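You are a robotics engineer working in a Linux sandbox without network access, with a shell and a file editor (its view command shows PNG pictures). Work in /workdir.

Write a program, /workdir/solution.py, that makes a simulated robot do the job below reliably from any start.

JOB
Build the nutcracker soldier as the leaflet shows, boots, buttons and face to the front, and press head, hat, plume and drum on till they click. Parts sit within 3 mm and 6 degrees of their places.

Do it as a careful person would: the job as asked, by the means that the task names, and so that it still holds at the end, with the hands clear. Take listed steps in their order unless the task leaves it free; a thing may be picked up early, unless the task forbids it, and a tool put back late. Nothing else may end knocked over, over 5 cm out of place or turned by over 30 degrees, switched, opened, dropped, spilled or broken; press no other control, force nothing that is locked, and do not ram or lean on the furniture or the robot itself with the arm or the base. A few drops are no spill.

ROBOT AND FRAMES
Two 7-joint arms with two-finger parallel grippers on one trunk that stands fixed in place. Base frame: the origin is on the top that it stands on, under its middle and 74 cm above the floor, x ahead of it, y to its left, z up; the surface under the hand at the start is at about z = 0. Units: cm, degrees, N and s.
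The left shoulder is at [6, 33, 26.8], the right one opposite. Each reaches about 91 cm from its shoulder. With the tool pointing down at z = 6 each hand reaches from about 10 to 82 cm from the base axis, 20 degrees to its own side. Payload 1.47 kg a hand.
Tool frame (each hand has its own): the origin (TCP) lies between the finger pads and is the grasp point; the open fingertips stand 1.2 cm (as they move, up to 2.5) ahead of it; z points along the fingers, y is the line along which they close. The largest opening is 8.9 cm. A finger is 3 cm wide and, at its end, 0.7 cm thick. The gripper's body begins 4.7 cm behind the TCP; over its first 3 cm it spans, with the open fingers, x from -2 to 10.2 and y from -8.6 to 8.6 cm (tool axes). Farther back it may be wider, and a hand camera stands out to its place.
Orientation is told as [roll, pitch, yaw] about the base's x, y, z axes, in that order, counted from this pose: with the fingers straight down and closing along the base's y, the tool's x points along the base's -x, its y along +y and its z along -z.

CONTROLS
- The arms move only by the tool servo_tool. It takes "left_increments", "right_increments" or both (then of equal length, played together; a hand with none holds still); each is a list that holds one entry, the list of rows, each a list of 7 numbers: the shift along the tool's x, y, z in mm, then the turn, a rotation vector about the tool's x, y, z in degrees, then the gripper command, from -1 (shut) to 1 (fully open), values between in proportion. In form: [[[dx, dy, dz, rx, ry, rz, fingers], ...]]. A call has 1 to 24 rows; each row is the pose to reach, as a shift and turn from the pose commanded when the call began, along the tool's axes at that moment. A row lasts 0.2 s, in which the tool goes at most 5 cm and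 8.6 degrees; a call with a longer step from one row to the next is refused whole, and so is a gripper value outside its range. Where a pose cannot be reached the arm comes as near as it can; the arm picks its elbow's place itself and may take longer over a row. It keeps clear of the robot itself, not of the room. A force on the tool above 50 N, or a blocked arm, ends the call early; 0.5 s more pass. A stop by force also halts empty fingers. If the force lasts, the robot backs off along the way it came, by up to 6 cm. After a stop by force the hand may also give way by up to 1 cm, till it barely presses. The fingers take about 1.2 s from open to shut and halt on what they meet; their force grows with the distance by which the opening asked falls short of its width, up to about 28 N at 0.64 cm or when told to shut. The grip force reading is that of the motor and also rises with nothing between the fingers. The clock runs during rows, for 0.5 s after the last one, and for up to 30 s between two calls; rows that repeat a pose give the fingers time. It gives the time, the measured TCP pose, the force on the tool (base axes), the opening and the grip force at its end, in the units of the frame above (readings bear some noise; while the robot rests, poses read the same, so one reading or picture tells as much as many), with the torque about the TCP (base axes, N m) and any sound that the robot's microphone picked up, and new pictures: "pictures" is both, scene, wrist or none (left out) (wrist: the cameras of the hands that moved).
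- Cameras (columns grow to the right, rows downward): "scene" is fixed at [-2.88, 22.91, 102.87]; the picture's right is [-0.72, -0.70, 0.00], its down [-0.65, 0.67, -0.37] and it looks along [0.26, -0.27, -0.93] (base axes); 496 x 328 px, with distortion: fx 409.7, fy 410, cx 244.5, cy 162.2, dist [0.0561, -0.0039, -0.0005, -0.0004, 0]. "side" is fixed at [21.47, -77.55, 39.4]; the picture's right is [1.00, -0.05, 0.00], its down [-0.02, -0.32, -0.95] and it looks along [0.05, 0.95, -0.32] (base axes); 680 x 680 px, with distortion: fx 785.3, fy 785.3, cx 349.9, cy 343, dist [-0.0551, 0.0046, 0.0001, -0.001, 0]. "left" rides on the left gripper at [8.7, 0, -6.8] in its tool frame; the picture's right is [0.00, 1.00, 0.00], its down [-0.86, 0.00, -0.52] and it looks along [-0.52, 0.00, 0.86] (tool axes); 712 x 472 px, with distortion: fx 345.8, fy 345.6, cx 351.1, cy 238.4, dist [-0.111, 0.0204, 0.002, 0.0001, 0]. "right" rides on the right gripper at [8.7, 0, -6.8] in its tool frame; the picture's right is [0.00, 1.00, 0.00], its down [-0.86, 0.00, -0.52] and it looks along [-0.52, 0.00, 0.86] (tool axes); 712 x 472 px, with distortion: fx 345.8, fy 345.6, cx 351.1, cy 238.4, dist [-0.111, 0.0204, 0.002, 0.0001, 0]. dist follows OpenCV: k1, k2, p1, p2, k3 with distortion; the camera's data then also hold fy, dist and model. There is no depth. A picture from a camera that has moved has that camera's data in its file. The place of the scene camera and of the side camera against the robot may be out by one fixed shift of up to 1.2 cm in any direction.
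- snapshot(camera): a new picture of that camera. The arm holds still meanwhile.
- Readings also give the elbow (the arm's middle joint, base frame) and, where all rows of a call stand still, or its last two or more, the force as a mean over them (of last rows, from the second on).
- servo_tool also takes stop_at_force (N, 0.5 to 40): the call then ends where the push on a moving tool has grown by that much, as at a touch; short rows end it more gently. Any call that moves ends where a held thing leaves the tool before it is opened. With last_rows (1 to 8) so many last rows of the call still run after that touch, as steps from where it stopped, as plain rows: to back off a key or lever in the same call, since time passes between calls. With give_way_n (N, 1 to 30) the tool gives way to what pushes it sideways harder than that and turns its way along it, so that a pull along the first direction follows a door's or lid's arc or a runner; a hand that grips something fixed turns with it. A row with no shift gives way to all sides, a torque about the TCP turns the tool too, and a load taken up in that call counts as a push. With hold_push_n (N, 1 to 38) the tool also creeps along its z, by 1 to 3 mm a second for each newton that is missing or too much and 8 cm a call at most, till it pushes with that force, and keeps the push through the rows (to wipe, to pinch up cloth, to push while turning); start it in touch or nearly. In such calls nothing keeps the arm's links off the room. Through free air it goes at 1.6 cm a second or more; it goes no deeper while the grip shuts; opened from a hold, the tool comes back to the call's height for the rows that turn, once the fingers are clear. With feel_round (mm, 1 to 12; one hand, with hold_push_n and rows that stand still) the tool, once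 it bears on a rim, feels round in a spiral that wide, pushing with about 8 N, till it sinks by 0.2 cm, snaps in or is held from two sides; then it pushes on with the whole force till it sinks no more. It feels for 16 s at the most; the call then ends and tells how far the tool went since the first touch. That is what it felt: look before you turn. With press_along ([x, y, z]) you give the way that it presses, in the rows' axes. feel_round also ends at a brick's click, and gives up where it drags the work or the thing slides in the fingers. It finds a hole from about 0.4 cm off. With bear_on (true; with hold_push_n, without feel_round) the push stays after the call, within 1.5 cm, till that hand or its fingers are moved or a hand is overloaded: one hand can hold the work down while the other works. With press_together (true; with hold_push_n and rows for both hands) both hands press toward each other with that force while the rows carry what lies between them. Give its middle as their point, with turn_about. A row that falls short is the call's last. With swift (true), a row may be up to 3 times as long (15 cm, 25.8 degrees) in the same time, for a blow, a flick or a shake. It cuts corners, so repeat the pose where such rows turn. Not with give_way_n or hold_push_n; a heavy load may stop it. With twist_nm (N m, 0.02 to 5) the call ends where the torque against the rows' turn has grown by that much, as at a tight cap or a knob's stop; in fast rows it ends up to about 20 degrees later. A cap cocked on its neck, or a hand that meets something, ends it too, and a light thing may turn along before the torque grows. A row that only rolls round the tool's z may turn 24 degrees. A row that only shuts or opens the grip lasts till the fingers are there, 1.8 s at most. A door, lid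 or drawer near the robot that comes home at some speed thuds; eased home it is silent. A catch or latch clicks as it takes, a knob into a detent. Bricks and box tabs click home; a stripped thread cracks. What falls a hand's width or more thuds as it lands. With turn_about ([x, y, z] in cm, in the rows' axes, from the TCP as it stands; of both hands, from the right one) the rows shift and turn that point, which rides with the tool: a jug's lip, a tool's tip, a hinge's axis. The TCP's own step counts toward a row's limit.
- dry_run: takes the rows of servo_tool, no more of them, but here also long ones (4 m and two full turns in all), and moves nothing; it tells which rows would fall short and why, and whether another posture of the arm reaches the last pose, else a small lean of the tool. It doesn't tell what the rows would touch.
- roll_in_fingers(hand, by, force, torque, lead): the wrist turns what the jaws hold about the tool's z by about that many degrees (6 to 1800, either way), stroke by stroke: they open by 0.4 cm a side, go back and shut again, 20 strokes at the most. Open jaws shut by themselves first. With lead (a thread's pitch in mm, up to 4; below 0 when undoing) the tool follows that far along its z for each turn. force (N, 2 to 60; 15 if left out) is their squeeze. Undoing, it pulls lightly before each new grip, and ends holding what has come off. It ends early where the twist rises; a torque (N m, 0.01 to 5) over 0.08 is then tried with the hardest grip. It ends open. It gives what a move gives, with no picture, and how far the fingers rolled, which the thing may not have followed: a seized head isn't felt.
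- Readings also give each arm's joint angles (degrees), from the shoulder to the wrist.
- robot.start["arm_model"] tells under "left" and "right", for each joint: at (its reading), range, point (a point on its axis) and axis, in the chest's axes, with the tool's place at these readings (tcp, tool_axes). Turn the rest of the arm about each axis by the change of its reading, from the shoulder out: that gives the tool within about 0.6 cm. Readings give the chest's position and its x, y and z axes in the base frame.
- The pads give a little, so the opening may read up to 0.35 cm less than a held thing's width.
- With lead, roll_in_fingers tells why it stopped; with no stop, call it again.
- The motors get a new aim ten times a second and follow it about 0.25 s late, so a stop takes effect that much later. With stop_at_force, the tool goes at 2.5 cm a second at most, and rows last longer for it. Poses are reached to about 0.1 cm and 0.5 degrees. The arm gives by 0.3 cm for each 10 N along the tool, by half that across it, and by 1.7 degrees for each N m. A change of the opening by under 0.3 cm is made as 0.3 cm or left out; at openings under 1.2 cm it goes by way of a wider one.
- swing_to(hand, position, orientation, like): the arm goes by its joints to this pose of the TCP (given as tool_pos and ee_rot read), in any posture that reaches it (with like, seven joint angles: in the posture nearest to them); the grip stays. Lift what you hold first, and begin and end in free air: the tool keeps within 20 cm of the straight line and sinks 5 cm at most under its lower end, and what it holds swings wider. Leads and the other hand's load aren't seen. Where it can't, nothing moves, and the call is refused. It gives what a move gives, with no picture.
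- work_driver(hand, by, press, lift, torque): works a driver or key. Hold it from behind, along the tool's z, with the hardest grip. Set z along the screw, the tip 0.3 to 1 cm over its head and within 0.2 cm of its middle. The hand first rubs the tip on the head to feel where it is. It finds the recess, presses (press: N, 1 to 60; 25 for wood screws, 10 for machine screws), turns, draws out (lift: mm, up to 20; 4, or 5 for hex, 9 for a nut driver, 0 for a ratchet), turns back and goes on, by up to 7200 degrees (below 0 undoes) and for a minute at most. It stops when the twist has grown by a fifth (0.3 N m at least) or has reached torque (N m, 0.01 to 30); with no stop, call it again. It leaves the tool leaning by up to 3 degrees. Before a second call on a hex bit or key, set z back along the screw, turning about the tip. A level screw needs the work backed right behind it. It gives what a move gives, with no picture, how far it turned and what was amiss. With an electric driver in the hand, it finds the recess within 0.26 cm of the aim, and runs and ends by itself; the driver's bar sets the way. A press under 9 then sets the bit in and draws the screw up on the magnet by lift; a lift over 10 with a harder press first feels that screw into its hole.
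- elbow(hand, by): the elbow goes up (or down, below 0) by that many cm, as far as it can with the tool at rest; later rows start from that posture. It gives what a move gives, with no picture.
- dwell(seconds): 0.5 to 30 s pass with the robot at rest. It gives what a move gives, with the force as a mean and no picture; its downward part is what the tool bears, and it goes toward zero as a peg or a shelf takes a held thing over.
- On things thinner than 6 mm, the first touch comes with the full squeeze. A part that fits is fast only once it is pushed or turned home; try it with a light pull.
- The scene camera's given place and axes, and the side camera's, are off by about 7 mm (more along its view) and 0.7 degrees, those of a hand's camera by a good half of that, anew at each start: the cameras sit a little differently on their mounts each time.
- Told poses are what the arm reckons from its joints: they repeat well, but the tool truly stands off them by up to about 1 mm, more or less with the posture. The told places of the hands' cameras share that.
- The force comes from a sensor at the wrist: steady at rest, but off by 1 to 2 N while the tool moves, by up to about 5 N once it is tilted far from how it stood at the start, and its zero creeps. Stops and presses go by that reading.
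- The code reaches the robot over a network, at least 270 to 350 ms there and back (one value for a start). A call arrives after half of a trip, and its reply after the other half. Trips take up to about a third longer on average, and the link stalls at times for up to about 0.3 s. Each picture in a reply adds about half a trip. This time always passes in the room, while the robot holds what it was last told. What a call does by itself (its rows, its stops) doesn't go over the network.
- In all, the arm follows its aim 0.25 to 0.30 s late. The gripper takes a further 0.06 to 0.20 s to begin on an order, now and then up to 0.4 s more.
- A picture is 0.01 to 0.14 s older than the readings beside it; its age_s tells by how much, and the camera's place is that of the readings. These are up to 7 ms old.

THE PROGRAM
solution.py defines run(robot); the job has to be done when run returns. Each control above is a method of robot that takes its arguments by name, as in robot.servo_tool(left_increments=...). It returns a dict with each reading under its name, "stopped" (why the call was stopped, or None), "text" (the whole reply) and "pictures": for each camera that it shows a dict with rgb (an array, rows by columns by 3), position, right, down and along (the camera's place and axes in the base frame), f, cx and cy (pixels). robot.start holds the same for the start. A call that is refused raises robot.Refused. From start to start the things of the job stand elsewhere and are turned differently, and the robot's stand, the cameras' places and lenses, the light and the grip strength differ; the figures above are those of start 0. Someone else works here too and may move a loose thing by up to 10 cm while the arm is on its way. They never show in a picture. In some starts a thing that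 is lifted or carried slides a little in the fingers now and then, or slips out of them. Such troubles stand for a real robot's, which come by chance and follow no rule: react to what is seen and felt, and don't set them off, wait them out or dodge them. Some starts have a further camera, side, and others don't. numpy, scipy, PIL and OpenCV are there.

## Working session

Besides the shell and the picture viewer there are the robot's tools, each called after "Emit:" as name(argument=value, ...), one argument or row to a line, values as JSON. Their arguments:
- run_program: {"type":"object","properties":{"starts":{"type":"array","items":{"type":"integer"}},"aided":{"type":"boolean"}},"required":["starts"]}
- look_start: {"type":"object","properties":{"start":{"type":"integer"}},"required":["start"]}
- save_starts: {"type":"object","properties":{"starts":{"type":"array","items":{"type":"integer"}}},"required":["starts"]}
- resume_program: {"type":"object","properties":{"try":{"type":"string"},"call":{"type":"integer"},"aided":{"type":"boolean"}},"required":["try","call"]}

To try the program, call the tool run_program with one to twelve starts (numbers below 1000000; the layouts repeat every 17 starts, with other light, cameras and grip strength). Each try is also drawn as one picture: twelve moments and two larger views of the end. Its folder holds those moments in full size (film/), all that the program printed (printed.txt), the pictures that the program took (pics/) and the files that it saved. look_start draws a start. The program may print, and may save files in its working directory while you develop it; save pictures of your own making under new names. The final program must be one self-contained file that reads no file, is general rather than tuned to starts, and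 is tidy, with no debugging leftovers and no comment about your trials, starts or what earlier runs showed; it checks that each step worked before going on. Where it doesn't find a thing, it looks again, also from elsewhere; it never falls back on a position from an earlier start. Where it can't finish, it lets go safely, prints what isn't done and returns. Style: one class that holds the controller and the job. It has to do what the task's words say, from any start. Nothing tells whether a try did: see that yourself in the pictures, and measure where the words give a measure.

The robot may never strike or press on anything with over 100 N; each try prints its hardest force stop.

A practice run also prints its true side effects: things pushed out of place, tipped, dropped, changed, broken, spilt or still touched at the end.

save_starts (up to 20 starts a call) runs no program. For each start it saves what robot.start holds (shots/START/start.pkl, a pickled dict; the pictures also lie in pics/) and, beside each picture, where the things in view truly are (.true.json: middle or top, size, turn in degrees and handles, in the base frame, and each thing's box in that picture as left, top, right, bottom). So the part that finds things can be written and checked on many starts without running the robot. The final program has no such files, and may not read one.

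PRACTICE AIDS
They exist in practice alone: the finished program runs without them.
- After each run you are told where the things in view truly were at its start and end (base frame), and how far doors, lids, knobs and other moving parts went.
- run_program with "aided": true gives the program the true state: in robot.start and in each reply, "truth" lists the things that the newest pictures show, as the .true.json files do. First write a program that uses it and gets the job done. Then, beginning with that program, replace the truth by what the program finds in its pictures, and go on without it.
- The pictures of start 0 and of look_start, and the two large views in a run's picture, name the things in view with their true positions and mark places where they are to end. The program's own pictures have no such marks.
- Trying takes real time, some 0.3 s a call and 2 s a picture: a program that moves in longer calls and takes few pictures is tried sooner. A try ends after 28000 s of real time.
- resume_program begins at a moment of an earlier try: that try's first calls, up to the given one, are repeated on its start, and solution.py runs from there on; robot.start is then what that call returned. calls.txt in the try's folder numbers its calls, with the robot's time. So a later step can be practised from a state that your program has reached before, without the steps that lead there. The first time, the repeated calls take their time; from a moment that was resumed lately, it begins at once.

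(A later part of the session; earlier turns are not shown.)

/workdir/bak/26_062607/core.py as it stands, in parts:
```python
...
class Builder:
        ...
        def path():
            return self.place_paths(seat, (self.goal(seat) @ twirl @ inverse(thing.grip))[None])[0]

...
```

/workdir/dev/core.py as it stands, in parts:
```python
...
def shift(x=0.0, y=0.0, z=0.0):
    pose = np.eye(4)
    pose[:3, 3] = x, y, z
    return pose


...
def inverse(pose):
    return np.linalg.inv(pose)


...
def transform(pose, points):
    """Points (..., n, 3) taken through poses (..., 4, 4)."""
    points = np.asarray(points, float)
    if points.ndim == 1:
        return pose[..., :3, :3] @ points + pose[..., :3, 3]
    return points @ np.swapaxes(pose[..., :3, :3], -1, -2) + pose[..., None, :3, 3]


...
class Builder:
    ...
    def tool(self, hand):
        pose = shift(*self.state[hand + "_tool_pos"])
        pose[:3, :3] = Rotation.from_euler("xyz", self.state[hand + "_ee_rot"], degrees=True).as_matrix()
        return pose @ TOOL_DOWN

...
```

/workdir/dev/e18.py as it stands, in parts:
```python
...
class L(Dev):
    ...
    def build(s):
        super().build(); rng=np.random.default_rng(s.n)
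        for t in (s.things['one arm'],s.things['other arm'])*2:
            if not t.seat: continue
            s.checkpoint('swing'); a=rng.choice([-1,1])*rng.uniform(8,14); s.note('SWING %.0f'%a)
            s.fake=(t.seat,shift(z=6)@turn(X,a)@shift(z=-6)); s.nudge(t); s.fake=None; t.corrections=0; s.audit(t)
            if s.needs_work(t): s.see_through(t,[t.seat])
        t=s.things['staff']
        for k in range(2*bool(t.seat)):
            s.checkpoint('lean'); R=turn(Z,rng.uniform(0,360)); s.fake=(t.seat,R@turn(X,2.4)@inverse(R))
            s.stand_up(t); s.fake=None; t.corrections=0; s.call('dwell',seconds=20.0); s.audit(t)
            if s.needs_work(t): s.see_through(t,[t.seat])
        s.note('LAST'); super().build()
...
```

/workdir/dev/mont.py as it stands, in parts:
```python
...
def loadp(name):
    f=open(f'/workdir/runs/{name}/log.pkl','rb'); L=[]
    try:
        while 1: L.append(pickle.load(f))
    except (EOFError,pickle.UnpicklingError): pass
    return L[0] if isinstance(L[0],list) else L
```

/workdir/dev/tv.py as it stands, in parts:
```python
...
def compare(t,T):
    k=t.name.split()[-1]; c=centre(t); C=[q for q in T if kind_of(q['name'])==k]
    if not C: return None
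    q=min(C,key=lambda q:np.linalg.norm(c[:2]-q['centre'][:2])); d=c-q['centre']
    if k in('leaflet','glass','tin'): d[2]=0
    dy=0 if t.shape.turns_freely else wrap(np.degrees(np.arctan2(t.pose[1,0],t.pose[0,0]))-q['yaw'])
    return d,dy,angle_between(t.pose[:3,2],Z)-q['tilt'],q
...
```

Emit:
run_program(
  starts=[101,107,108,110,112,105,106,103,1012,1006],
  aided=true,
)

```text
start 101: the program ran to its end; ended at 3458 s after 828 calls; force stops 0; side effects: none; picture: runs/031_start101/film.png
truly, at the start (base frame, cm): nutcracker plinth middle [20.3, -2.7, 1.6], turned 157.0 degrees; booted leg middle [19.6, 13.9, 1.0], turned -1.0 degrees; booted leg middle [35.7, 35.7, 1.0], turned 161.0 degrees; soldier coat middle [11.7, 12.1, 3.9], turned -93.0 degrees; soldier arm middle [5.0, 14.3, 3.7], turned -119.0 degrees; soldier arm middle [48.1, 31.7, 3.7], turned 125.0 degrees; gilt staff middle [34.1, 21.1, 8.3], turned -98.0 degrees; soldier head middle [24.5, -14.8, 2.6], turned -125.0 degrees; soldier hat middle [35.3, -10.9, 1.9], turned -75.0 degrees; hat plume middle [34.8, 27.0, 3.2], turned -98.0 degrees; toy drum middle [19.5, -22.2, 1.4], turned -113.0 degrees; nutcracker leaflet middle [52.2, 5.2, 13.3], turned -84.0 degrees; drying rack middle [27.4, 24.9, 1.2], turned -98.0 degrees; art brush middle [34.0, 53.2, 12.6], turned -72.0 degrees; art brush middle [35.0, 53.8, 12.6], turned -40.0 degrees; art brush middle [35.5, 55.5, 12.6], turned 8.0 degrees
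truly, at the end (base frame, cm): nutcracker plinth middle [20.5, -2.6, 1.6], turned 158.0 degrees; booted leg middle [19.2, -2.4, 5.3], turned 163.0 degrees; booted leg middle [21.5, -3.4, 5.3], turned 159.0 degrees; soldier coat middle [20.2, -3.4, 12.7], turned 156.0 degrees; soldier arm middle [9.3, 2.3, 0.7], turned -100.0 degrees; soldier arm middle [22.7, -4.5, 11.6], turned -22.0 degrees; gilt staff middle [34.1, 21.2, 8.3], turned -99.0 degrees; soldier head middle [24.5, -14.8, 2.6], turned -125.0 degrees; soldier hat middle [35.3, -10.9, 1.9], turned -75.0 degrees; hat plume middle [34.7, 27.0, 3.2], turned -99.0 degrees; toy drum middle [19.5, -22.2, 1.4], turned -113.0 degrees
Not done: staff, plume, hat, drum, head, one arm
real 3926 cpu 990 mem 299

start 107: the program ran to its end; ended at 1764 s after 539 calls; force stops 0; side effects: none; picture: runs/031_start107/film.png
truly, at the start (base frame, cm): nutcracker plinth middle [35.5, -1.6, 1.6], turned -51.0 degrees; booted leg middle [18.5, 26.1, 2.3], turned 108.0 degrees; booted leg middle [45.1, 18.5, 4.8], turned 63.0 degrees; soldier coat middle [31.8, -35.5, 3.9], turned -39.0 degrees; soldier arm middle [15.0, 4.2, 3.7], turned -111.0 degrees; soldier arm middle [17.7, 17.1, 3.7], turned -109.0 degrees; gilt staff middle [38.1, 22.3, 8.3], turned -90.0 degrees; soldier head middle [24.2, -16.5, 2.6], turned -78.0 degrees; soldier hat middle [21.1, -6.4, 1.9], turned -91.0 degrees; hat plume middle [38.2, 28.3, 3.2], turned -90.0 degrees; toy drum middle [36.0, -18.3, 1.4], turned -80.0 degrees; art brush middle [39.0, 48.2, 12.6], turned -72.0 degrees; art brush middle [40.0, 48.8, 12.6], turned -40.0 degrees; drying rack middle [31.1, 25.4, 1.2], turned -90.0 degrees; art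 brush middle [40.5, 50.5, 12.6], turned 8.0 degrees; art brush middle [39.8, 51.5, 12.5], turned 5.0 degrees
truly, at the end (base frame, cm): nutcracker plinth middle [35.6, -1.6, 1.6], turned -51.0 degrees; booted leg middle [36.6, -2.4, 5.3], turned -50.0 degrees; booted leg middle [35.0, -0.4, 5.3], turned -53.0 degrees; soldier coat middle [36.2, -1.1, 12.7], turned -51.0 degrees; soldier arm middle [37.9, -3.1, 11.6], turned -50.0 degrees; soldier arm middle [34.5, 1.0, 11.6], turned 129.0 degrees; gilt staff middle [31.5, 2.1, 8.2], turned 125.0 degrees; soldier head middle [36.0, -1.2, 17.8], turned -51.0 degrees; soldier hat middle [36.2, -1.1, 20.9], turned -82.0 degrees; hat plume middle [36.2, -1.1, 23.6], turned 97.0 degrees; toy drum middle [36.1, -6.7, 3.2], turned -57.0 degrees
Not done: staff
real 1936 cpu 224 mem 268

start 108: the program ran to its end; ended at 1697 s after 552 calls; force stops 0; side effects: none; picture: runs/031_start108/film.png
truly, at the start (base frame, cm): nutcracker plinth middle [21.9, 6.6, 1.6], turned -43.0 degrees; booted leg middle [3.0, 10.1, 1.1], turned -59.0 degrees; booted leg middle [9.1, 22.6, 4.8], turned 51.0 degrees; soldier coat middle [-1.7, -13.6, 3.9], turned 137.0 degrees; soldier arm middle [39.3, 26.9, 3.7], turned -100.0 degrees; soldier arm middle [14.1, -10.5, 3.7], turned 150.0 degrees; gilt staff middle [30.7, 22.8, 8.3], turned -92.0 degrees; soldier head middle [16.8, -27.1, 1.9], turned -103.0 degrees; soldier hat middle [27.1, -7.2, 1.9], turned 5.0 degrees; hat plume middle [30.8, 28.7, 3.2], turned -92.0 degrees; toy drum middle [25.8, -22.4, 1.4], turned -103.0 degrees; art brush middle [30.0, 48.8, 12.6], turned -40.0 degrees; art brush middle [29.0, 48.2, 12.6], turned -72.0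 degrees; art brush middle [30.5, 50.5, 12.6], turned 8.0 degrees; art brush middle [29.8, 51.5, 12.5], turned 5.0 degrees; nutcracker leaflet middle [50.2, -0.8, 13.3], turned -89.0 degrees
truly, at the end (base frame, cm): nutcracker plinth middle [21.7, 6.8, 1.6], turned -43.0 degrees; booted leg middle [22.8, 6.1, 5.3], turned -43.0 degrees; booted leg middle [20.9, 7.8, 5.3], turned -42.0 degrees; soldier coat middle [22.2, 7.4, 12.7], turned -42.0 degrees; soldier arm middle [24.2, 5.6, 11.6], turned -42.0 degrees; soldier arm middle [20.3, 9.2, 11.6], turned 136.0 degrees; gilt staff middle [17.0, 9.5, 8.2], turned 108.0 degrees; soldier head middle [22.0, 7.2, 17.8], turned -43.0 degrees; soldier hat middle [22.2, 7.4, 20.9], turned 7.0 degrees; hat plume middle [22.2, 7.4, 23.6], turned -176.0 degrees; toy drum middle [22.9, 1.8, 3.2], turned 169.0 degrees
Not done: staff
real 1836 cpu 218 mem 248

start 110: the program ran to its end; ended at 1772 s after 588 calls; force stops 0; side effects: none; picture: runs/031_start110/film.png
truly, at the start (base frame, cm): nutcracker plinth middle [34.9, 0.6, 1.6], turned -21.0 degrees; booted leg middle [16.6, 32.3, 1.0], turned -41.0 degrees; booted leg middle [23.5, 11.1, 1.4], turned 141.0 degrees; soldier coat middle [9.9, -16.9, 3.9], turned 149.0 degrees; soldier arm middle [44.2, 12.5, 3.7], turned -151.0 degrees; soldier arm middle [14.4, 2.8, 3.7], turned 0.0 degrees; gilt staff middle [38.7, 19.1, 8.3], turned -90.0 degrees; soldier head middle [26.8, -24.4, 1.9], turned -138.0 degrees; soldier hat middle [32.8, -12.6, 1.9], turned -58.0 degrees; hat plume middle [38.5, 25.0, 3.2], turned -90.0 degrees; toy drum middle [44.0, -22.0, 1.4], turned -97.0 degrees; art brush middle [39.0, 48.2, 12.6],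 turned -72.0 degrees; nutcracker leaflet middle [60.7, -1.0, 13.3], turned -90.0 degrees; art brush middle [40.0, 48.8, 12.6], turned -40.0 degrees; art brush middle [40.5, 50.5, 12.6], turned 8.0 degrees; art brush middle [39.8, 51.5, 12.5], turned 5.0 degrees
truly, at the end (base frame, cm): nutcracker plinth middle [34.8, 0.6, 1.6], turned -20.0 degrees; booted leg middle [33.7, 1.3, 5.3], turned -20.0 degrees; booted leg middle [36.1, 0.4, 5.3], turned -20.0 degrees; soldier coat middle [35.1, 1.3, 12.7], turned -21.0 degrees; soldier arm middle [32.6, 2.3, 11.6], turned 159.0 degrees; soldier arm middle [37.6, 0.3, 11.6], turned -21.0 degrees; gilt staff middle [29.1, 1.3, 8.2], turned 154.0 degrees; soldier head middle [35.0, 1.1, 17.8], turned -20.0 degrees; soldier hat middle [35.1, 1.3, 20.9], turned 41.0 degrees; hat plume middle [35.1, 1.3, 23.6], turned -126.0 degrees; toy drum middle [37.9, -3.5, 3.2], turned -26.0 degrees
The soldier is built.
real 1962 cpu 229 mem 279

start 112: the program ran to its end; ended at 1957 s after 638 calls; force stops 0; side effects: none; picture: runs/031_start112/film.png
truly, at the start (base frame, cm): nutcracker plinth middle [27.0, 8.0, 1.6], turned -110.0 degrees; booted leg middle [36.8, 47.7, 1.1], turned 154.0 degrees; booted leg middle [25.6, 24.3, 4.8], turned -32.0 degrees; soldier coat middle [14.5, 1.6, 3.9], turned -159.0 degrees; soldier arm middle [5.6, 22.0, 3.7], turned -87.0 degrees; soldier arm middle [7.8, 15.2, 3.7], turned -139.0 degrees; gilt staff middle [31.5, 29.5, 8.3], turned -86.0 degrees; soldier head middle [7.6, -17.7, 1.9], turned -180.0 degrees; soldier hat middle [30.9, -8.4, 1.9], turned -109.0 degrees; hat plume middle [30.9, 35.3, 3.2], turned -86.0 degrees; toy drum middle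 [31.3, -19.8, 1.4], turned -73.0 degrees; art brush middle [30.0, 58.8, 12.6], turned -40.0 degrees; art brush middle [29.0, 58.2, 12.6], turned -72.0 degrees; art brush middle [30.5, 60.5, 12.6], turned 8.0 degrees; art brush middle [29.8, 61.5, 12.5], turned 5.0 degrees; nutcracker leaflet middle [50.0, 10.2, 13.3], turned -92.0 degrees
truly, at the end (base frame, cm): nutcracker plinth middle [27.1, 8.1, 1.6], turned -111.0 degrees; booted leg middle [26.9, 6.8, 5.3], turned -112.0 degrees; booted leg middle [27.8, 9.1, 5.3], turned -110.0 degrees; soldier coat middle [27.8, 7.8, 12.7], turned -111.0 degrees; soldier arm middle [29.0, 10.2, 11.6], turned 70.0 degrees; soldier arm middle [26.9, 5.2, 11.6], turned -111.0 degrees; gilt staff middle [27.9, 13.7, 8.2], turned 79.0 degrees; soldier head middle [27.6, 7.9, 17.8], turned -110.0 degrees; soldier hat middle [27.8, 7.8, 20.9], turned -83.0 degrees; hat plume middle [27.9, 7.8, 23.6], turned -155.0 degrees; toy drum middle [22.9, 5.0, 3.2], turned 116.0 degrees
The soldier is built.
real 2181 cpu 277 mem 303

start 105: the program ran to its end; ended at 1477 s after 469 calls; force stops 0; side effects: none; picture: runs/031_start105/film.png
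truly, at the start (base frame, cm): nutcracker plinth middle [34.3, 11.5, 1.6], turned 119.0 degrees; booted leg middle [45.9, 28.8, 1.1], turned -124.0 degrees; booted leg middle [29.0, 27.7, 4.8], turned 74.0 degrees; soldier coat middle [19.9, -18.1, 3.9], turned -44.0 degrees; soldier arm middle [46.7, 51.1, 3.7], turned 119.0 degrees; soldier arm middle [48.4, 45.0, 3.7], turned -19.0 degrees; gilt staff middle [41.8, 35.6, 8.3], turned -91.0 degrees; soldier head middle [25.2, -5.8, 1.9], turned 70.0 degrees; soldier hat middle [42.6, -3.8, 1.9], turned 138.0 degrees; hat plume middle [41.8, 41.5, 3.2], turned -91.0 degrees; toy drum middle [35.9, -16.7, 1.4], turned 6.0 degrees; nutcracker leaflet middle [64.1, 15.8, 13.3], turned -90.0 degrees; drying rack middle [34.7, 38.6, 1.2], turned -91.0 degrees; wood stain tin middle [41.5, -34.0, 5.9], turned -105.0 degrees; art brush middle [44.0, 63.2, 12.6], turned -72.0 degrees; art brush middle [45.0, 63.8, 12.6], turned -40.0 degrees
truly, at the end (base frame, cm): nutcracker plinth middle [34.5, 11.3, 1.6], turned 120.0 degrees; booted leg middle [34.9, 10.0, 5.3], turned 120.0 degrees; booted leg middle [33.6, 12.2, 5.3], turned 123.0 degrees; soldier coat middle [33.8, 10.8, 12.7], turned 119.0 degrees; soldier arm middle [32.5, 13.2, 11.6], turned 119.0 degrees; soldier arm middle [35.1, 8.5, 11.6], turned -61.0 degrees; gilt staff middle [37.9, 7.0, 8.2], turned -60.0 degrees; soldier head middle [34.0, 11.0, 17.8], turned 119.0 degrees; soldier hat middle [33.8, 10.8, 20.9], turned 92.0 degrees; hat plume middle [33.8, 10.8, 23.6], turned 29.0 degrees; toy drum middle [34.8, 16.4, 3.2], turned 66.0 degrees
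Not done: staff
real 1669 cpu 187 mem 224

start 106: the program ran to its end; ended at 2099 s after 524 calls; force stops 0; side effects: none; picture: runs/031_start106/film.png
truly, at the start (base frame, cm): nutcracker plinth middle [31.6, -3.6, 1.6], turned -79.0 degrees; booted leg middle [26.4, 11.3, 1.0], turned 36.0 degrees; booted leg middle [18.1, -10.6, 4.8], turned -72.0 degrees; soldier coat middle [5.6, -10.5, 3.9], turned 127.0 degrees; soldier arm middle [20.3, 35.3, 3.7], turned 57.0 degrees; soldier arm middle [11.2, 20.7, 3.7], turned -139.0 degrees; gilt staff middle [34.3, 21.2, 8.3], turned -85.0 degrees; soldier head middle [13.4, -21.9, 2.6], turned -58.0 degrees; soldier hat middle [29.8, -16.7, 1.9], turned -145.0 degrees; hat plume middle [33.7, 27.1, 3.2], turned -85.0 degrees; toy drum middle [26.1, -31.9, 1.4], turned -174.0 degrees; nutcracker leaflet middle [52.3, -3.5, 13.3], turned -98.0 degrees; drying rack middle [27.0, 23.5, 1.2], turned -85.0 degrees; art brush middle [34.0, 48.2, 12.6], turned -72.0 degrees; art brush middle [35.0, 48.8, 12.6], turned -40.0 degrees; art brush middle [35.5, 50.5, 12.6], turned 8.0 degrees
truly, at the end (base frame, cm): nutcracker plinth middle [31.4, -3.4, 1.6], turned -78.0 degrees; booted leg middle [31.4, -2.1, 5.3], turned -76.0 degrees; booted leg middle [31.9, -4.5, 5.3], turned -79.0 degrees; soldier coat middle [32.2, -3.2, 12.7], turned -79.0 degrees; soldier arm middle [32.7, -5.9, 11.6], turned -78.0 degrees; soldier arm middle [31.6, -0.6, 11.6], turned 103.0 degrees; gilt staff middle [29.0, 1.8, 8.2], turned 155.0 degrees; soldier head middle [31.9, -3.3, 17.8], turned -78.0 degrees; soldier hat middle [32.2, -3.2, 20.9], turned -89.0 degrees; hat plume middle [32.2, -3.2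, 23.6], turned -166.0 degrees; toy drum middle [29.5, -8.2, 3.2], turned -69.0 degrees
The soldier is built.
real 2943 cpu 941 mem 303

start 103: the program ran to its end; ended at 1662 s after 549 calls; force stops 0; side effects: none; picture: runs/031_start103/film.png
truly, at the start (base frame, cm): nutcracker plinth middle [38.7, -1.9, 1.6], turned -80.0 degrees; booted leg middle [46.2, 21.0, 1.1], turned 170.0 degrees; booted leg middle [18.6, 22.6, 4.8], turned -32.0 degrees; soldier coat middle [13.8, 5.1, 3.9], turned -91.0 degrees; soldier arm middle [21.7, 6.0, 3.7], turned 104.0 degrees; soldier arm middle [29.1, 38.7, 3.7], turned 48.0 degrees; gilt staff middle [42.2, 25.1, 8.3], turned -88.0 degrees; soldier head middle [25.3, -11.0, 1.9], turned -147.0 degrees; soldier hat middle [40.5, -14.4, 1.9], turned -161.0 degrees; hat plume middle [41.8, 30.9, 3.2], turned -88.0 degrees; toy drum middle [29.6, -22.5, 1.4], turned -117.0 degrees; nutcracker leaflet middle [57.6, 7.2, 13.3], turned -89.0 degrees; drying rack middle [34.9, 27.7, 1.2], turned -88.0 degrees; wood stain tin middle [36.5, -44.0, 5.9], turned -105.0 degrees; art brush middle [39.0, 53.2, 12.6], turned -72.0 degrees; art brush middle [40.0, 53.8, 12.6], turned -40.0 degrees
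truly, at the end (base frame, cm): nutcracker plinth middle [38.7, -1.9, 1.6], turned -80.0 degrees; booted leg middle [39.2, -3.0, 5.3], turned -80.0 degrees; booted leg middle [38.7, -0.6, 5.3], turned -82.0 degrees; soldier coat middle [39.5, -1.7, 12.7], turned -81.0 degrees; soldier arm middle [39.1, 1.0, 11.6], turned 100.0 degrees; soldier arm middle [40.0, -4.3, 11.6], turned -82.0 degrees; gilt staff middle [36.7, 3.4, 8.2], turned -169.0 degrees; soldier head middle [39.2, -1.8, 17.8], turned -80.0 degrees; soldier hat middle [39.5, -1.7, 20.9], turned -150.0 degrees; hat plume middle [39.5, -1.7, 23.6], turned -140.0 degrees; toy drum middle [36.7, -6.6, 3.2], turned -47.0 degrees
The soldier is built.
real 1956 cpu 257 mem 282

start 1012: the program ran to its end; ended at 2355 s after 726 calls; force stops 0; side effects: none; picture: runs/031_start1012/film.png
truly, at the start (base frame, cm): nutcracker plinth middle [37.0, 6.9, 1.6], turned 22.0 degrees; booted leg middle [45.8, 37.7, 1.1], turned 26.0 degrees; booted leg middle [43.7, 35.9, 4.8], turned -116.0 degrees; soldier coat middle [16.5, 0.2, 3.9], turned -53.0 degrees; soldier arm middle [20.3, 21.2, 3.7], turned 20.0 degrees; soldier arm middle [33.3, 18.8, 3.7], turned -90.0 degrees; gilt staff middle [36.0, 28.8, 8.3], turned -87.0 degrees; soldier head middle [19.0, -15.4, 1.9], turned -175.0 degrees; soldier hat middle [42.7, -8.6, 1.9], turned -5.0 degrees; hat plume middle [35.5, 34.7, 3.2], turned -87.0 degrees; toy drum middle [43.9, -14.9, 1.4], turned -93.0 degrees; nutcracker leaflet middle [60.1, 8.9, 13.3], turned -91.0 degrees; drying rack middle [28.6, 31.3, 1.2], turned -87.0 degrees; art brush middle [39.0, 58.2, 12.6], turned -72.0 degrees; wood stain tin middle [36.5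, -39.0, 5.9], turned -105.0 degrees; art brush middle [40.0, 58.8, 12.6], turned -40.0 degrees
truly, at the end (base frame, cm): nutcracker plinth middle [36.4, 6.1, 1.6], turned 23.0 degrees; booted leg middle [37.5, 6.8, 5.3], turned 25.0 degrees; booted leg middle [35.2, 5.8, 5.3], turned 23.0 degrees; soldier coat middle [36.1, 6.8, 12.7], turned 23.0 degrees; soldier arm middle [33.7, 5.7, 11.6], turned -157.0 degrees; soldier arm middle [38.5, 7.9, 11.6], turned 24.0 degrees; gilt staff middle [31.7, 2.8, 8.2], turned -110.0 degrees; soldier head middle [36.3, 6.5, 17.8], turned 26.0 degrees; soldier hat middle [36.1, 6.8, 20.9], turned -68.0 degrees; hat plume middle [36.1, 6.8, 23.6], turned -146.0 degrees; toy drum middle [41.5, 5.2, 3.2], turned -25.0 degrees
The soldier is built.
real 2671 cpu 403 mem 341

start 1006: the program ran to its end; ended at 1117 s after 359 calls; force stops 0; side effects: none; picture: runs/031_start1006/film.png
truly, at the start (base frame, cm): nutcracker plinth middle [34.3, 11.5, 1.6], turned 119.0 degrees; booted leg middle [45.9, 28.8, 1.1], turned -124.0 degrees; booted leg middle [29.0, 27.7, 4.8], turned 74.0 degrees; soldier coat middle [19.9, -18.1, 3.9], turned -44.0 degrees; soldier arm middle [46.7, 51.1, 3.7], turned 119.0 degrees; soldier arm middle [48.4, 45.0, 3.7], turned -19.0 degrees; gilt staff middle [41.8, 35.6, 8.3], turned -91.0 degrees; soldier head middle [25.2, -5.8, 1.9], turned 70.0 degrees; soldier hat middle [42.6, -3.8, 1.9], turned 138.0 degrees; hat plume middle [41.8, 41.5, 3.2], turned -91.0 degrees; toy drum middle [35.9, -16.7, 1.4], turned 6.0 degrees; art brush middle [44.0, 63.2, 12.6], turned -72.0 degrees; art brush middle [45.0, 63.8, 12.6], turned -40.0 degrees; art brush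 middle [45.5, 65.5, 12.6], turned 8.0 degrees; art brush middle [44.8, 66.5, 12.5], turned 5.0 degrees; nutcracker leaflet middle [64.1, 15.8, 13.3], turned -90.0 degrees
truly, at the end (base frame, cm): nutcracker plinth middle [34.5, 11.2, 1.6], turned 120.0 degrees; booted leg middle [34.9, 10.0, 5.3], turned 120.0 degrees; booted leg middle [33.6, 12.2, 5.3], turned 121.0 degrees; soldier coat middle [33.8, 10.8, 12.7], turned 119.0 degrees; soldier arm middle [32.5, 13.1, 11.6], turned 119.0 degrees; soldier arm middle [35.1, 8.4, 11.6], turned -61.0 degrees; gilt staff middle [38.0, 7.1, 8.2], turned 35.0 degrees; soldier head middle [34.0, 10.9, 17.8], turned 120.0 degrees; soldier hat middle [33.8, 10.8, 20.9], turned 16.0 degrees; hat plume middle [33.8, 10.8, 23.6], turned 134.0 degrees; toy drum middle [34.8, 16.3, 3.2], turned 67.0 degrees
Not done: staff
real 1223 cpu 142 mem 233
```

```bash
cd /workdir/dev; python res.py 031; for s in 107 108 110 112 105 106 103; do echo == $s; grep -E "SPINERR|slide (-0.1|0.35)|nudge|straighten|SWING|audit (one|other) arm|LAST" ../runs/031_start$s/notes.txt | grep -v "^[0-9]* [0-9]* next audit" | awk '{$2="";print}' | sed 's/one arm/A/g; s/other arm/B/g' | cut -c1-75 | head -42 | paste - - | column -t -s$'\t'; done
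```

```text
031_start1006 n359 t1117 {'SLID': 1, 'DROPPED': 2, 'recover': 3, 'put failed': 2, 'thud': 1, 'snap': 8} arm[-0.1  0.1 -0. ] y-1 t3; staff[ 0.3  0.2 -0. ] y0 t3
031_start101 n828 t3458 {'SLID': 4, 'DROPPED': 1, 'recover': 33, 'put failed': 5, 'gone': 1, 'REFUSED': 2} leg[0. 0. 0.] y5 t0; coat[-0.   0.1  0. ] y-2 t0; arm[-5.4  0.1 -0. ] y-180 t2; arm[-0.1  0.1 -0. ] y0 t2; head[ -8.3   9.3 -15.2] y77 t0; hat[-16.8   1.4 -19. ] y0 t0; plume[ -2.1 -33.6 -20.3] y0 t0; staff[  1.9 -26.    0.1] y0 t3; drum[-10.7  21.3  -1.8] y0 t0
031_start1012 n726 t2355 {'SLID': 7, 'DROPPED': 7, 'recover': 13, 'put failed': 12, 'gone': 1, 'REFUSED': 4, 'thud': 3, 'snap': 8} leg[ 0.  -0.1  0. ] y2 t0; head[ 0.1 -0.2  0.1] y3 t0
031_start103 n549 t1662 {'recover': 2, 'REFUSED': 2, 'snap': 8} leg[-0.  -0.1  0. ] y-2 t0; arm[-0.1  0.1 -0. ] y-2 t1; arm[-0.1  0.1 -0. ] y0 t3
031_start105 n469 t1477 {'recover': 1, 'REFUSED': 2, 'snap': 8} leg[-0.  0.  0.] y3 t0; arm[ 0. -0. -0.] y-1 t2; staff[ 0.2  0.4 -0. ] y0 t3
031_start106 n524 t2099 {'SLID': 4, 'recover': 7, 'take failed': 1, 'gone': 1, 'REFUSED': 1, 'snap': 8} leg[-0. -0.  0.] y2 t0; arm[ 0.1 -0.  -0. ] y0 t2
031_start107 n539 t1764 {'recover': 3, 'gone': 1, 'snap': 7} leg[-0.1 -0.   0. ] y-2 t0; staff[ 0.1  0.3 -0. ] y0 t3
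031_start108 n552 t1696 {'recover': 2, 'REFUSED': 1, 'snap': 7} staff[ 0.3 -0.  -0. ] y0 t3
031_start110 n588 t1771 {'recover': 3, 'snap': 8} arm[-0.  0. -0.] y-1 t2
031_start112 n638 t1957 {'recover': 3, 'REFUSED': 6, 'snap': 8} arm[-0.   0.2  0. ] y1 t5
== 107
== 108
== 110
== 112
== 105
== 106
== 103bash: column: command not found
bash: column: command not found
bash: column: command not found
bash: column: command not found
bash: column: command not found
bash: column: command not found
bash: column: command not found
```

```bash
cd /workdir/dev; for s in 107 108 110 112 105 106 103; do echo == $s; grep -E "SPINERR|slide (-0.1|0.35)|nudge|straighten|audit (one|other) arm|gone" ../runs/031_start$s/notes.txt | grep -vE "^[0-9]* [0-9]* (next|swing|lean) " | awk '{$2="";print}' | sed 's/one arm/A/g; s/other arm/B/g; s/  */ /g' | cut -c1-60 | head -14 | paste - - ; done
```

```text
== 107
75 other leg straighten 0.4	119 A SPINERR -6.2
123 A slide 0.35 0.79 [ 0.28 0.05 -0.17 -0.13 0.93 0. ] [-0.	132 A gone A 0.25
233 A slide 0.35 0.45 [ 0.06 -0.04 0.03 0.04 0.73 -0. ] [-0.	234 A slide -0.1 0.09 [ 0.14 -0.02 0.06 0.08 1.07 0. ] [-0.3
242 A audit A 0.95 [ 0. -0.02 -0.02] t 0.1 s -0.0 0.10	252 B SPINERR 5.6
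268 B slide 0.35 0.59 [-0.13 0.05 0.03 0.11 -1.31 -0. ] [ 0.	269 B slide -0.1 0.49 [-0.31 0.03 0.06 0.24 -2.33 0. ] [ 0.5
276 B audit B 0.91 [ 0.53 0.04 -0.09] t 3.4 s 0.1 1.79	276 B nudge 0.53 0.16
288 B audit B 0.96 [ 0. 0. -0.03] t 2.3 s 0.0 0.38	423 A nudge 0.17 0.81
== 108
188 A SPINERR -6.2	201 A slide 0.35 0.65 [ 0.15 0.01 0.05 0.14 1.63 -0.04] [0.1
202 A slide -0.1 0.18 [ 0.12 -0.03 0.04 0.57 1.22 -0.02] [-0	206 A audit A 0.91 [ 0. 0. -0.02] t 0.7 s 0.0 0.12
218 B SPINERR 5.8	222 B slide 0.35 0.78 [-0.26 -0.06 0.01 -0.25 -1.84 -0. ] [ 
227 B audit B 0.92 [ 1.07 0.05 -0.38] t 10.4 s 0.0 3.78	227 B nudge 1.07 -0.00
235 B audit B 0.97 [ 0.64 0.03 -0.12] t 4.2 s 0.0 2.18	235 B nudge 0.64 -0.13
245 B audit B 0.95 [-0.02 -0.03 -0.02] t 5.0 s -0.0 0.83	245 B straighten 1.9
262 B audit B 0.97 [-0. -0.02 -0.02] t 0.1 s 0.0 0.10	338 A nudge 0.17 0.10
== 110
143 other leg straighten 0.4	204 A SPINERR 6.4
220 A slide 0.35 0.72 [-0.22 0.02 0.06 -0.27 -1.64 -0.01] [ 	227 A audit A 0.93 [ 0.75 0.04 -0.12] t 4.1 s 0.1 2.54
227 A nudge 0.75 0.06	235 A audit A 0.98 [-0.02 0.01 0.01] t 1.4 s 0.0 0.23
247 B SPINERR -6.2	259 B slide 0.35 0.45 [ 0.07 -0.06 0.05 0.12 0.94 0.02] [-0.
260 B slide -0.1 0.17 [ 0.09 -0.03 0.05 0.42 1.25 0.02] [-0.	264 B audit B 0.92 [ 0.11 -0.04 -0.04] t 1.6 s 0.0 0.42
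335 A nudge 0.18 0.11	347 A audit A 0.93 [ 0. 0.01 -0.03] t 1.6 s 0.0 0.27
407 A nudge 0.10 -0.88	415 A audit A 0.99 [ 0.14 0.01 -0.03] t 2.2 s -0.0 0.47
== 112
194 A SPINERR 6.6	210 A slide 0.35 0.71 [-0.21 -0.02 0.06 0.05 -1.39 -0.01] [ 
215 A audit A 0.91 [ 0.74 0.02 -0.12] t 4.4 s 0.1 2.51	215 A nudge 0.74 0.08
227 A audit A 0.94 [ 0.43 0.05 -0.09] t 3.7 s 0.1 1.48	227 A nudge 0.43 0.21
239 A audit A 0.91 [ 0.29 0.05 -0.08] t 3.7 s 0.1 1.03	239 A straighten 1.3
250 A audit A 0.96 [-0.02 -0.01 -0.01] t 0.2 s -0.0 0.07	309 B SPINERR 4.2
313 B slide 0.35 0.34 [-0. 0. 0. -0. 0. 0.] [0.2 0.4 0.2]	314 B slide -0.1 -0.07 [-0. 0. 0. -0. -0. 0.] [0.5 1.3 2.3]
318 B audit B 0.95 [ 0.66 0.1 -0.13] t 4.0 s 0.2 2.26	318 B nudge 0.66 0.09
== 105
107 one leg straighten 0.4	150 A SPINERR 6.8
166 A slide 0.35 0.66 [-0.17 0.01 0.06 -0.23 -1.59 -0.05] [-	167 A slide -0.1 0.58 [-0.4 -0.03 0.1 0.34 -2.38 -0.07] [-0.
172 A audit A 0.97 [ 0.66 0.03 -0.08] t 3.8 s -0.0 2.22	172 A nudge 0.66 0.01
180 A audit A 0.94 [ 0.05 -0. -0.03] t 0.9 s 0.0 0.19	193 B SPINERR 4.8
201 B slide 0.35 0.74 [ 0.2 0.09 0.07 -0.37 1.67 -0.01] [ 0.	206 B audit B 0.97 [ 0.82 0.11 -0.16] t 5.2 s 0.0 2.82
206 B nudge 0.82 0.07	214 B audit B 0.94 [ 0.09 0.07 -0.05] t 1.5 s 0.0 0.41
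292 A nudge 0.18 0.08	300 A audit A 0.96 [ 0.01 -0.01 -0.04] t 1.0 s -0.0 0.17
== 106
104 A SPINERR 6.1	112 A slide 0.35 0.84 [-0.29 -0.05 -0.01 -0.05 -2.42 -0.01] 
120 A gone A 0.33548387096774196	226 B SPINERR 6.1
242 B slide 0.35 0.30 [-0.06 -0. 0.01 -0.28 0.15 0.01] [-0.1	243 B slide -0.1 0.01 [ 0.06 0.01 0.03 -0.37 0.86 0.02] [-0.
252 B audit B 0.97 [-0. -0.02 -0.03] t 0.2 s 0.0 0.13	345 A slide 0.35 0.95 [-0.4 -0.08 0.09 0.27 -2.5 0. ] [ 0.1 
353 A audit A 0.45 [ 0.95 -0.03 -0.29] t 8.9 s 0.0 3.31	353 A nudge 0.95 -0.15
363 A audit A 0.94 [ 1.12 -0.05 -0.38] t 10.9 s 0.1 3.93	363 A nudge 1.12 0.00
371 A audit A 0.94 [ 1.01 -0.04 -0.3 ] t 8.1 s -0.0 3.52	371 A straighten 1.4
== 103
172 A SPINERR -6.8	184 A slide 0.35 0.70 [ 0.23 -0.03 0.05 -0.05 1.43 -0.01] [0
191 A audit A 0.84 [ 0.75 -0.03 -0.15] t 4.0 s -0.0 2.56	191 A nudge 0.75 -0.07
199 A audit A 0.88 [ 0.23 0.01 -0.06] t 5.4 s -0.1 0.90	199 A nudge 0.23 -0.42
207 A audit A 0.86 [-0.01 -0.04 -0.05] t 3.0 s -0.0 0.56	207 A straighten 1.4
222 A audit A 0.94 [ 0.01 -0.03 -0.04] t 0.3 s -0.0 0.17	238 B SPINERR 6.6
254 B slide 0.35 0.47 [-0.02 -0.04 0.04 0.69 -1.02 -0.03] [ 	255 B slide -0.1 0.30 [-0.3 -0.01 0.09 0.32 -1.88 -0.03] [ 0
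260 B audit B 0.91 [ 0.27 0.01 -0.07] t 2.4 s 0.0 0.92	260 B nudge 0.27 0.02
```

```bash
cd /workdir/dev; grep -E "arm" ../runs/031_start101/notes.txt | grep -vE "firm|base" | sed 's/one arm/A/g; s/other arm/B/g; s/  */ /g' | cut -c1-120 | head -120
```

```text
240 774 A plan 1.6 right coat 1.6 [ 1.05 0. 5.37 0. 180. 0. ]
242 780 A inspect 0.00 0.2 []
246 788 A grip [-0.02 0. 0.07 -0.1 0.09 -0.35]
249 796 A SPINERR 6.9
249 796 A line True [ 5.94 -0.76 2.41 -0.24 -0.05 -6.74] [ 0. 0. -0.01 0.01 0. 0.14]
250 800 A line True [ 2.02 -0.21 0.08 0.05 -0.1 -0.27] [-0. 0. -0. 0.01 0.05 0.1 ]
251 802 A slide 1.2 1.41 [-0.12 0.03 0.02 0.07 -0.83 0. ] [-0.1 -0.3 0.3]
252 804 A slide 0.8 1.27 [-0.29 0.05 -0.05 0.07 -1.69 0. ] [-0.5 -0.4 0.8]
253 807 A line True [ 2.02 -0.3 0.08 -0.03 0.04 0.12] [-0. 0. -0. 0.03 0.08 -0.01]
254 808 A SLID 0.98 46 [-0.31 -0.02 0. -0.13 2.4 -0.19]
254 808 A line True [ 1.71 -0.31 0.17 -0.19 2.36 -0.07] [ 0. 0. 0. -0. -0. -0.]
255 810 A hidden 0.68
255 810 A line True [ 1.99 -0.26 0.2 -0.15 -0.14 -0.07] [ 0. 0. 0. -0. -0. -0.]
256 813 A slide 1.2 1.41 [-0.16 0.02 0.04 -0.02 -1. -0. ] [-0.3 0.3 0.2]
257 815 A slide 0.8 1.16 [-0.23 0.04 -0.06 -0.11 -1.08 -0. ] [-0.3 0.2 0.6]
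258 817 A hidden 0.67
258 817 A line True [ 1.94 -0.4 0.15 -0.16 -0.13 -4.06] [ 0. 0. 0. -0. -0. -0.]
259 819 A line True [ 1.95 -0.31 0.13 0.26 0.1 0.24] [-0. 0. -0. 0.03 0.02 0.09]
260 822 A slide 1.2 1.41 [-0.12 -0.03 0.04 0.05 -0.95 -0.01] [-0.3 0.5 -0.1]
261 824 A slide 0.8 1.16 [-0.24 0.02 -0.07 -0.47 -1.49 -0.01] [-0.6 0.1 0.2]
262 827 A line True [ 2.01 -0.08 0.12 0.24 0.12 8.21] [-0. 0. -0. 0.03 0.02 0.06]
263 829 A hidden 0.67
263 829 A line True [ 2. -0.16 0.11 -0.05 -0.02 -0.11] [-0. 0. -0. 0.03 0.02 0.06]
264 832 A slide 1.2 1.33 [-0.06 -0.02 -0.01 -0.01 -0.31 -0.01] [-0.2 0.2 0. ]
265 834 A slide 0.8 1.13 [-0.18 0. -0.07 -0.04 -1.09 -0.01] [-0.8 0.6 1.6]
266 836 A slide 0.35 1.01 [-0.37 0.01 -0.11 -0.06 -2.43 -0. ] [-1.4 0.8 2.4]
267 839 A hidden 0.68
267 839 A line True [ 1.96 -0.24 0.17 -0.05 -0.02 -4.11] [-0. 0. -0. 0.03 0.02 0.06]
268 841 A hidden 0.67
268 841 A line True [ 2. -0.18 0.05 0.04 -0.01 -0.2 ] [-0. 0. -0. 0.03 0.02 0.06]
269 843 A slide 1.2 1.31 [-0.09 -0.01 0.02 0.04 -0.46 0. ] [-0.3 -0.1 0.6]
270 846 A slide 0.8 1.07 [-0.18 0.04 -0.1 -0.19 -0.66 0. ] [-0.8 -0.1 1.2]
271 848 A slide 0.35 1.05 [-0.43 0.01 -0.1 0.12 -2.54 -0. ] [-1.5 0.5 3.1]
272 850 A hidden 0.63
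272 850 A line True [ 2.09 -0.25 -0.03 0.04 -0.02 -0.2 ] [-0. 0. -0. 0.03 0.02 0.06]
273 852 A line True [ 2. -0.26 0.25 -0.05 0.05 0.02] [ 0.02 0. 0.05 -0.06 0.09 0.28]
274 855 A slide 1.2 1.33 [-0.08 0.02 0.03 -0.15 -0.72 -0. ] [ 0.2 0.2 -0.1]
275 857 A slide 0.8 1.05 [-0.16 0.04 -0.09 -0.37 -0.79 -0. ] [ 0. 0. -0.3]
276 860 A slide 0.35 1.01 [-0.42 0.02 -0.09 -0.02 -2.85 -0.01] [-0.7 0.2 0.6]
277 862 A SLID 0.98 45 [-0.24 0.03 0.05 0.21 2.96 0.26]
277 862 A line True [ 1.72 -0.45 0.28 0.42 2.91 -7.99] [ 0. -0. 0. -0. -0. 0.]
278 865 A hidden 0.65
278 865 A line True [ 1.96 -0.55 0.14 -0.16 -0.27 0.08] [ 0. -0. 0. -0. -0. 0.]
279 867 A slide 1.2 1.33 [-0.05 -0.02 0.02 0.01 -0.35 -0.01] [0. 0. 0.]
280 869 A slide 0.8 1.08 [-0.27 -0.05 0. -0.21 -0.13 -0.01] [-0.3 0.3 0.9]
281 872 A slide 0.35 0.92 [-0.47 -0.09 0.01 -0.58 -0.78 -0.01] [-1.2 0.9 2.9]
286 885 A audit coat 0.69 [-0.02 0.01 -0. ] t 0.3 s -1.4 0.23
286 885 A gone A 0.09090909090909091
286 885 A TRUE arm []
286 885 A recover ['A']
292 912 A refind A True [9.11 1.58 0.85] 90
299 937 A closely A True 3 [9.14 1.57 0.88] 90
299 937 A still lost []
306 960 A plan None
306 960 A recover ['A']
311 1009 A refind A True [9.12 1.48 0.87] 90
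318 1032 A closely A True 3 [9.16 1.46 0.84] 90
318 1032 A still lost []
322 1044 A plan None
322 1044 A recover ['A']
329 1097 A refind A True [9.15 1.5 0.88] 90
338 1127 A closely A True 3 [9.13 1.54 0.9 ] 90
338 1127 A still lost []
340 1137 A plan None
340 1137 A recover ['A']
347 1191 A refind A True [9.12 1.49 0.84] 90
356 1218 A closely A True 3 [9.16 1.48 0.87] 90
356 1218 A still lost []
358 1228 A plan None
358 1228 A recover ['A']
365 1282 A refind A True [9.13 1.5 0.85] 90
373 1308 A closely A True 3 [9.16 1.51 0.89] 89
373 1308 A still lost []
375 1317 A plan None
375 1317 A recover ['A']
380 1366 A refind A True [9.15 1.46 0.87] 90
385 1387 A closely A True 3 [9.13 1.46 0.85] 90
385 1387 A still lost []
387 1397 A plan None
387 1397 A recover ['A']
394 1451 A refind A True [9.13 1.49 0.86] 89
401 1475 A closely A True 3 [9.12 1.49 0.85] 90
401 1475 A still lost []
406 1490 A plan None
406 1490 A recover ['A']
411 1539 A refind A True [9.12 1.46 0.88] 90
417 1562 A closely A True 3 [9.16 1.49 0.87] 90
417 1562 A still lost []
419 1572 A plan None
419 1572 A recover ['A']
426 1626 A refind A True [9.14 1.47 0.84] 90
435 1655 A closely A True 3 [9.16 1.54 0.91] 90
435 1655 A still lost []
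437 1662 A plan None
437 1662 A recover ['A']
442 1702 A refind A True [9.13 1.48 0.86] 90
450 1727 A closely A True 3 [9.13 1.5 0.88] 90
450 1727 A still lost []
455 1740 A plan None
455 1740 A recover ['A']
460 1781 A refind A True [9.12 1.47 0.87] 90
465 1802 A closely A True 3 [9.15 1.48 0.88] 90
465 1802 A still lost []
467 1812 A plan None
467 1812 A recover ['A']
474 1857 A refind A True [9.14 1.51 0.85] 90
482 1883 A closely A True 3 [9.15 1.52 0.89] 89
482 1883 A still lost []
484 1892 A plan None
484 1892 A recover ['A']
491 1939 A refind A True [9.13 1.49 0.86] 90
495 1957 A closely A True 3 [9.15 1.49 0.84] 90
495 1957 A still lost []
497 1967 A plan None
497 1967 A recover ['A']
504 2014 A refind A True [9.13 1.48 0.83] 90
512 2039 A closely A True 3 [9.15 1.5 0.85] 90
512 2039 A still lost []
512 2039 A LAST
515 2056 B plan 1.6 left coat 4.1 [ 1.38 -0. 7.13 -178.46 0. 23.49]
```

```bash
cd /workdir/dev; export OMP_NUM_THREADS=1 OPENBLAS_NUM_THREADS=1; cat > q45.py <<'EOF'
"""spin error of arms: before take, after take, at last line-up"""
from rp import *
import re
for f in sorted(glob.glob('/workdir/runs/02[456]_*')+glob.glob('/workdir/runs/03[01]_*')):
    run=os.path.basename(f)
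    if not os.path.exists(f+'/log.pkl'): continue
    N=[l.split() for l in open(f+'/notes.txt')]; ev=[]; cur={}
    for w in N:
        if len(w)>4 and w[3]=='arm':
            name=w[2]+' arm'
            if w[4]=='inspect': cur={'name':name,'i':int(w[0])}
            if w[4]=='grip' and cur: cur['g']=int(w[0])
            if w[4]=='line' and cur: cur['l']=int(w[0])
            if w[4]=='slide' and 'l' in cur and 'g' in cur: ev.append(cur); cur={}
    if not ev: continue
    L=loadp(run); R={r['n']:r for t,r in L[1:]}; out=[]
    for e in ev:
        o=[]
        for k in 'igl':
            r=R[e[k]] if R[e[k]].get('truth') else R[e[k]-1]
            if k=='g' and e[k]+1 in R and R[e[k]+1].get('truth'): r=R[e[k]+1]
            p=r['belief'][e['name']][0]; q=compare(Record(kind='arm',name=e['name'],shape=SHAPES['arm'],pose=p),r['truth']) if r.get('truth') else None
            o.append('%4.1f'%q[1] if q and np.linalg.norm(q[0])<1 and abs(p[2,2])>.9 else '   -')
        r=R[e['l']]; p,h=r['belief'][e['name']]; tool=shift(*r[h+'_tool_pos']); tool[:3,:3]=Rotation.from_euler('xyz',r[h+'_ee_rot'],degrees=True).as_matrix(); tool=tool@TOOL_DOWN
        eye=transform(inverse(p)@tool,CAMERA_MOUNT[:3,3])
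        out.append(' '.join(o)+' az%4.0f'%np.degrees(np.arctan2(abs(eye[1]),-eye[0])))
    print(run[:3],run[9:].ljust(4),' | '.join(out))
EOF
python q45.py
```

```text
024 1000  0.1 -0.4 -0.1 az   1 | -0.1 -0.2 -0.6 az   0
024 1001 -0.1 -0.3 -0.5 az   1 | -1.3  0.2  0.3 az   0
024 1002 -0.0  0.1  0.1 az   0
024 1003  1.2  0.5  0.4 az 179 | -0.2  0.7  0.5 az   7
024 1005 -0.0 -0.1 -0.1 az   1 | -0.4 -0.3 -0.3 az   0
024 1006  0.2  0.3  0.2 az   0 | -0.5 -0.4 -0.2 az   0
024 1007 -0.7  0.0 -0.1 az   0 | -0.6 -0.4  0.1 az   1
024 106  -0.7  0.0 -0.6 az  10 | -0.5 -0.8 -0.7 az 179 | -0.6 -0.4 -1.8 az 165
024 109  -0.2 -0.0 -0.5 az   1 | -0.5 -0.0 -0.6 az   0
026 1002 -0.0  0.2  0.2 az   0
026 1004  0.4 -0.3 -0.4 az   0 | -0.6 -0.4  0.3 az   0
026 1005 -0.1 -0.1  0.3 az   0 |  0.2  0.4 -0.2 az   0
026 1008 -0.5 -6.0  0.3 az   6 |  1.2  0.1  0.3 az   0
026 1009 -1.4 -0.4 -0.3 az   0 | -0.4 -6.4  0.3 az   9
026 101   0.3  0.1  0.1 az   0 | -2.3 -0.2  0.3 az 180
026 103  -0.2 -0.2 -0.3 az   0 | -1.2 -0.7 -0.1 az   0
026 105   0.4 -0.1 -0.3 az   0 | -0.4  0.2  0.2 az   0
026 106  -0.5  0.2  0.2 az 165 | -0.6 -5.9 -0.8 az   5
026 109   0.7 -0.3 -0.4 az   0 | -0.2 -0.3 -0.3 az   0
030 101  -3.4 -5.3 -5.1 az 180
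030 1010 -0.0  0.0 -0.0 az   0 | -0.3  0.1 -0.2 az   0
030 1011  0.4  0.1  0.3 az   0 | -0.9 -0.1 -0.4 az   1
030 106   0.1 -0.5  0.0 az   0 | -0.9 -0.0 -0.3 az   1
030 107   0.2  0.1 -0.0 az   1 |  0.4 -8.3 -8.4 az   0
030 108  -0.9 -0.5 -0.4 az   0 | -0.1 -0.5 -0.6 az  15
030 110  -0.3 -0.1 -0.1 az   1 |  0.0  0.3  0.5 az   0
030 111  -0.6 -0.2  0.3 az   1 | -0.4 -0.3 -0.3 az  15
030 112  -0.0 -0.2 -0.1 az   0 |  0.1  0.5 -0.4 az   0
031 1006 -0.9 -0.6 -0.3 az   0 |  0.9 -0.1 -0.1 az   1
031 101   0.2 -0.0  0.4 az   1 | -3.4 -1.0 -0.6 az 180 |  0.6  0.1 -0.0 az   1
031 1012 -0.3 -13.0 -0.5 az  13 |  0.3 10.0  0.3 az  10
031 103  -0.2 -0.2  0.1 az   0 | -1.1 -0.6  0.5 az   0
031 105   0.2  0.0 -0.3 az   0 |  0.8 -0.1 -0.1 az   0
031 106  -0.1 -10.2 -0.3 az   9 | -1.0 -0.1 -0.3 az   0 | -0.5  0.4  0.3 az   0
031 107   0.3  0.1  0.2 az   1 | -0.2  0.2  0.1 az  15 |  0.2  0.1 -0.4 az   0
031 108  -0.8  0.4  0.4 az   0 | -0.1 -0.6 -0.0 az  16
031 110  -0.3  0.6  0.2 az   0 |  0.1  0.2  0.2 az   0
031 112   0.0 -0.4  0.2 az   0 | -0.5 -0.1  0.3 az 180
```

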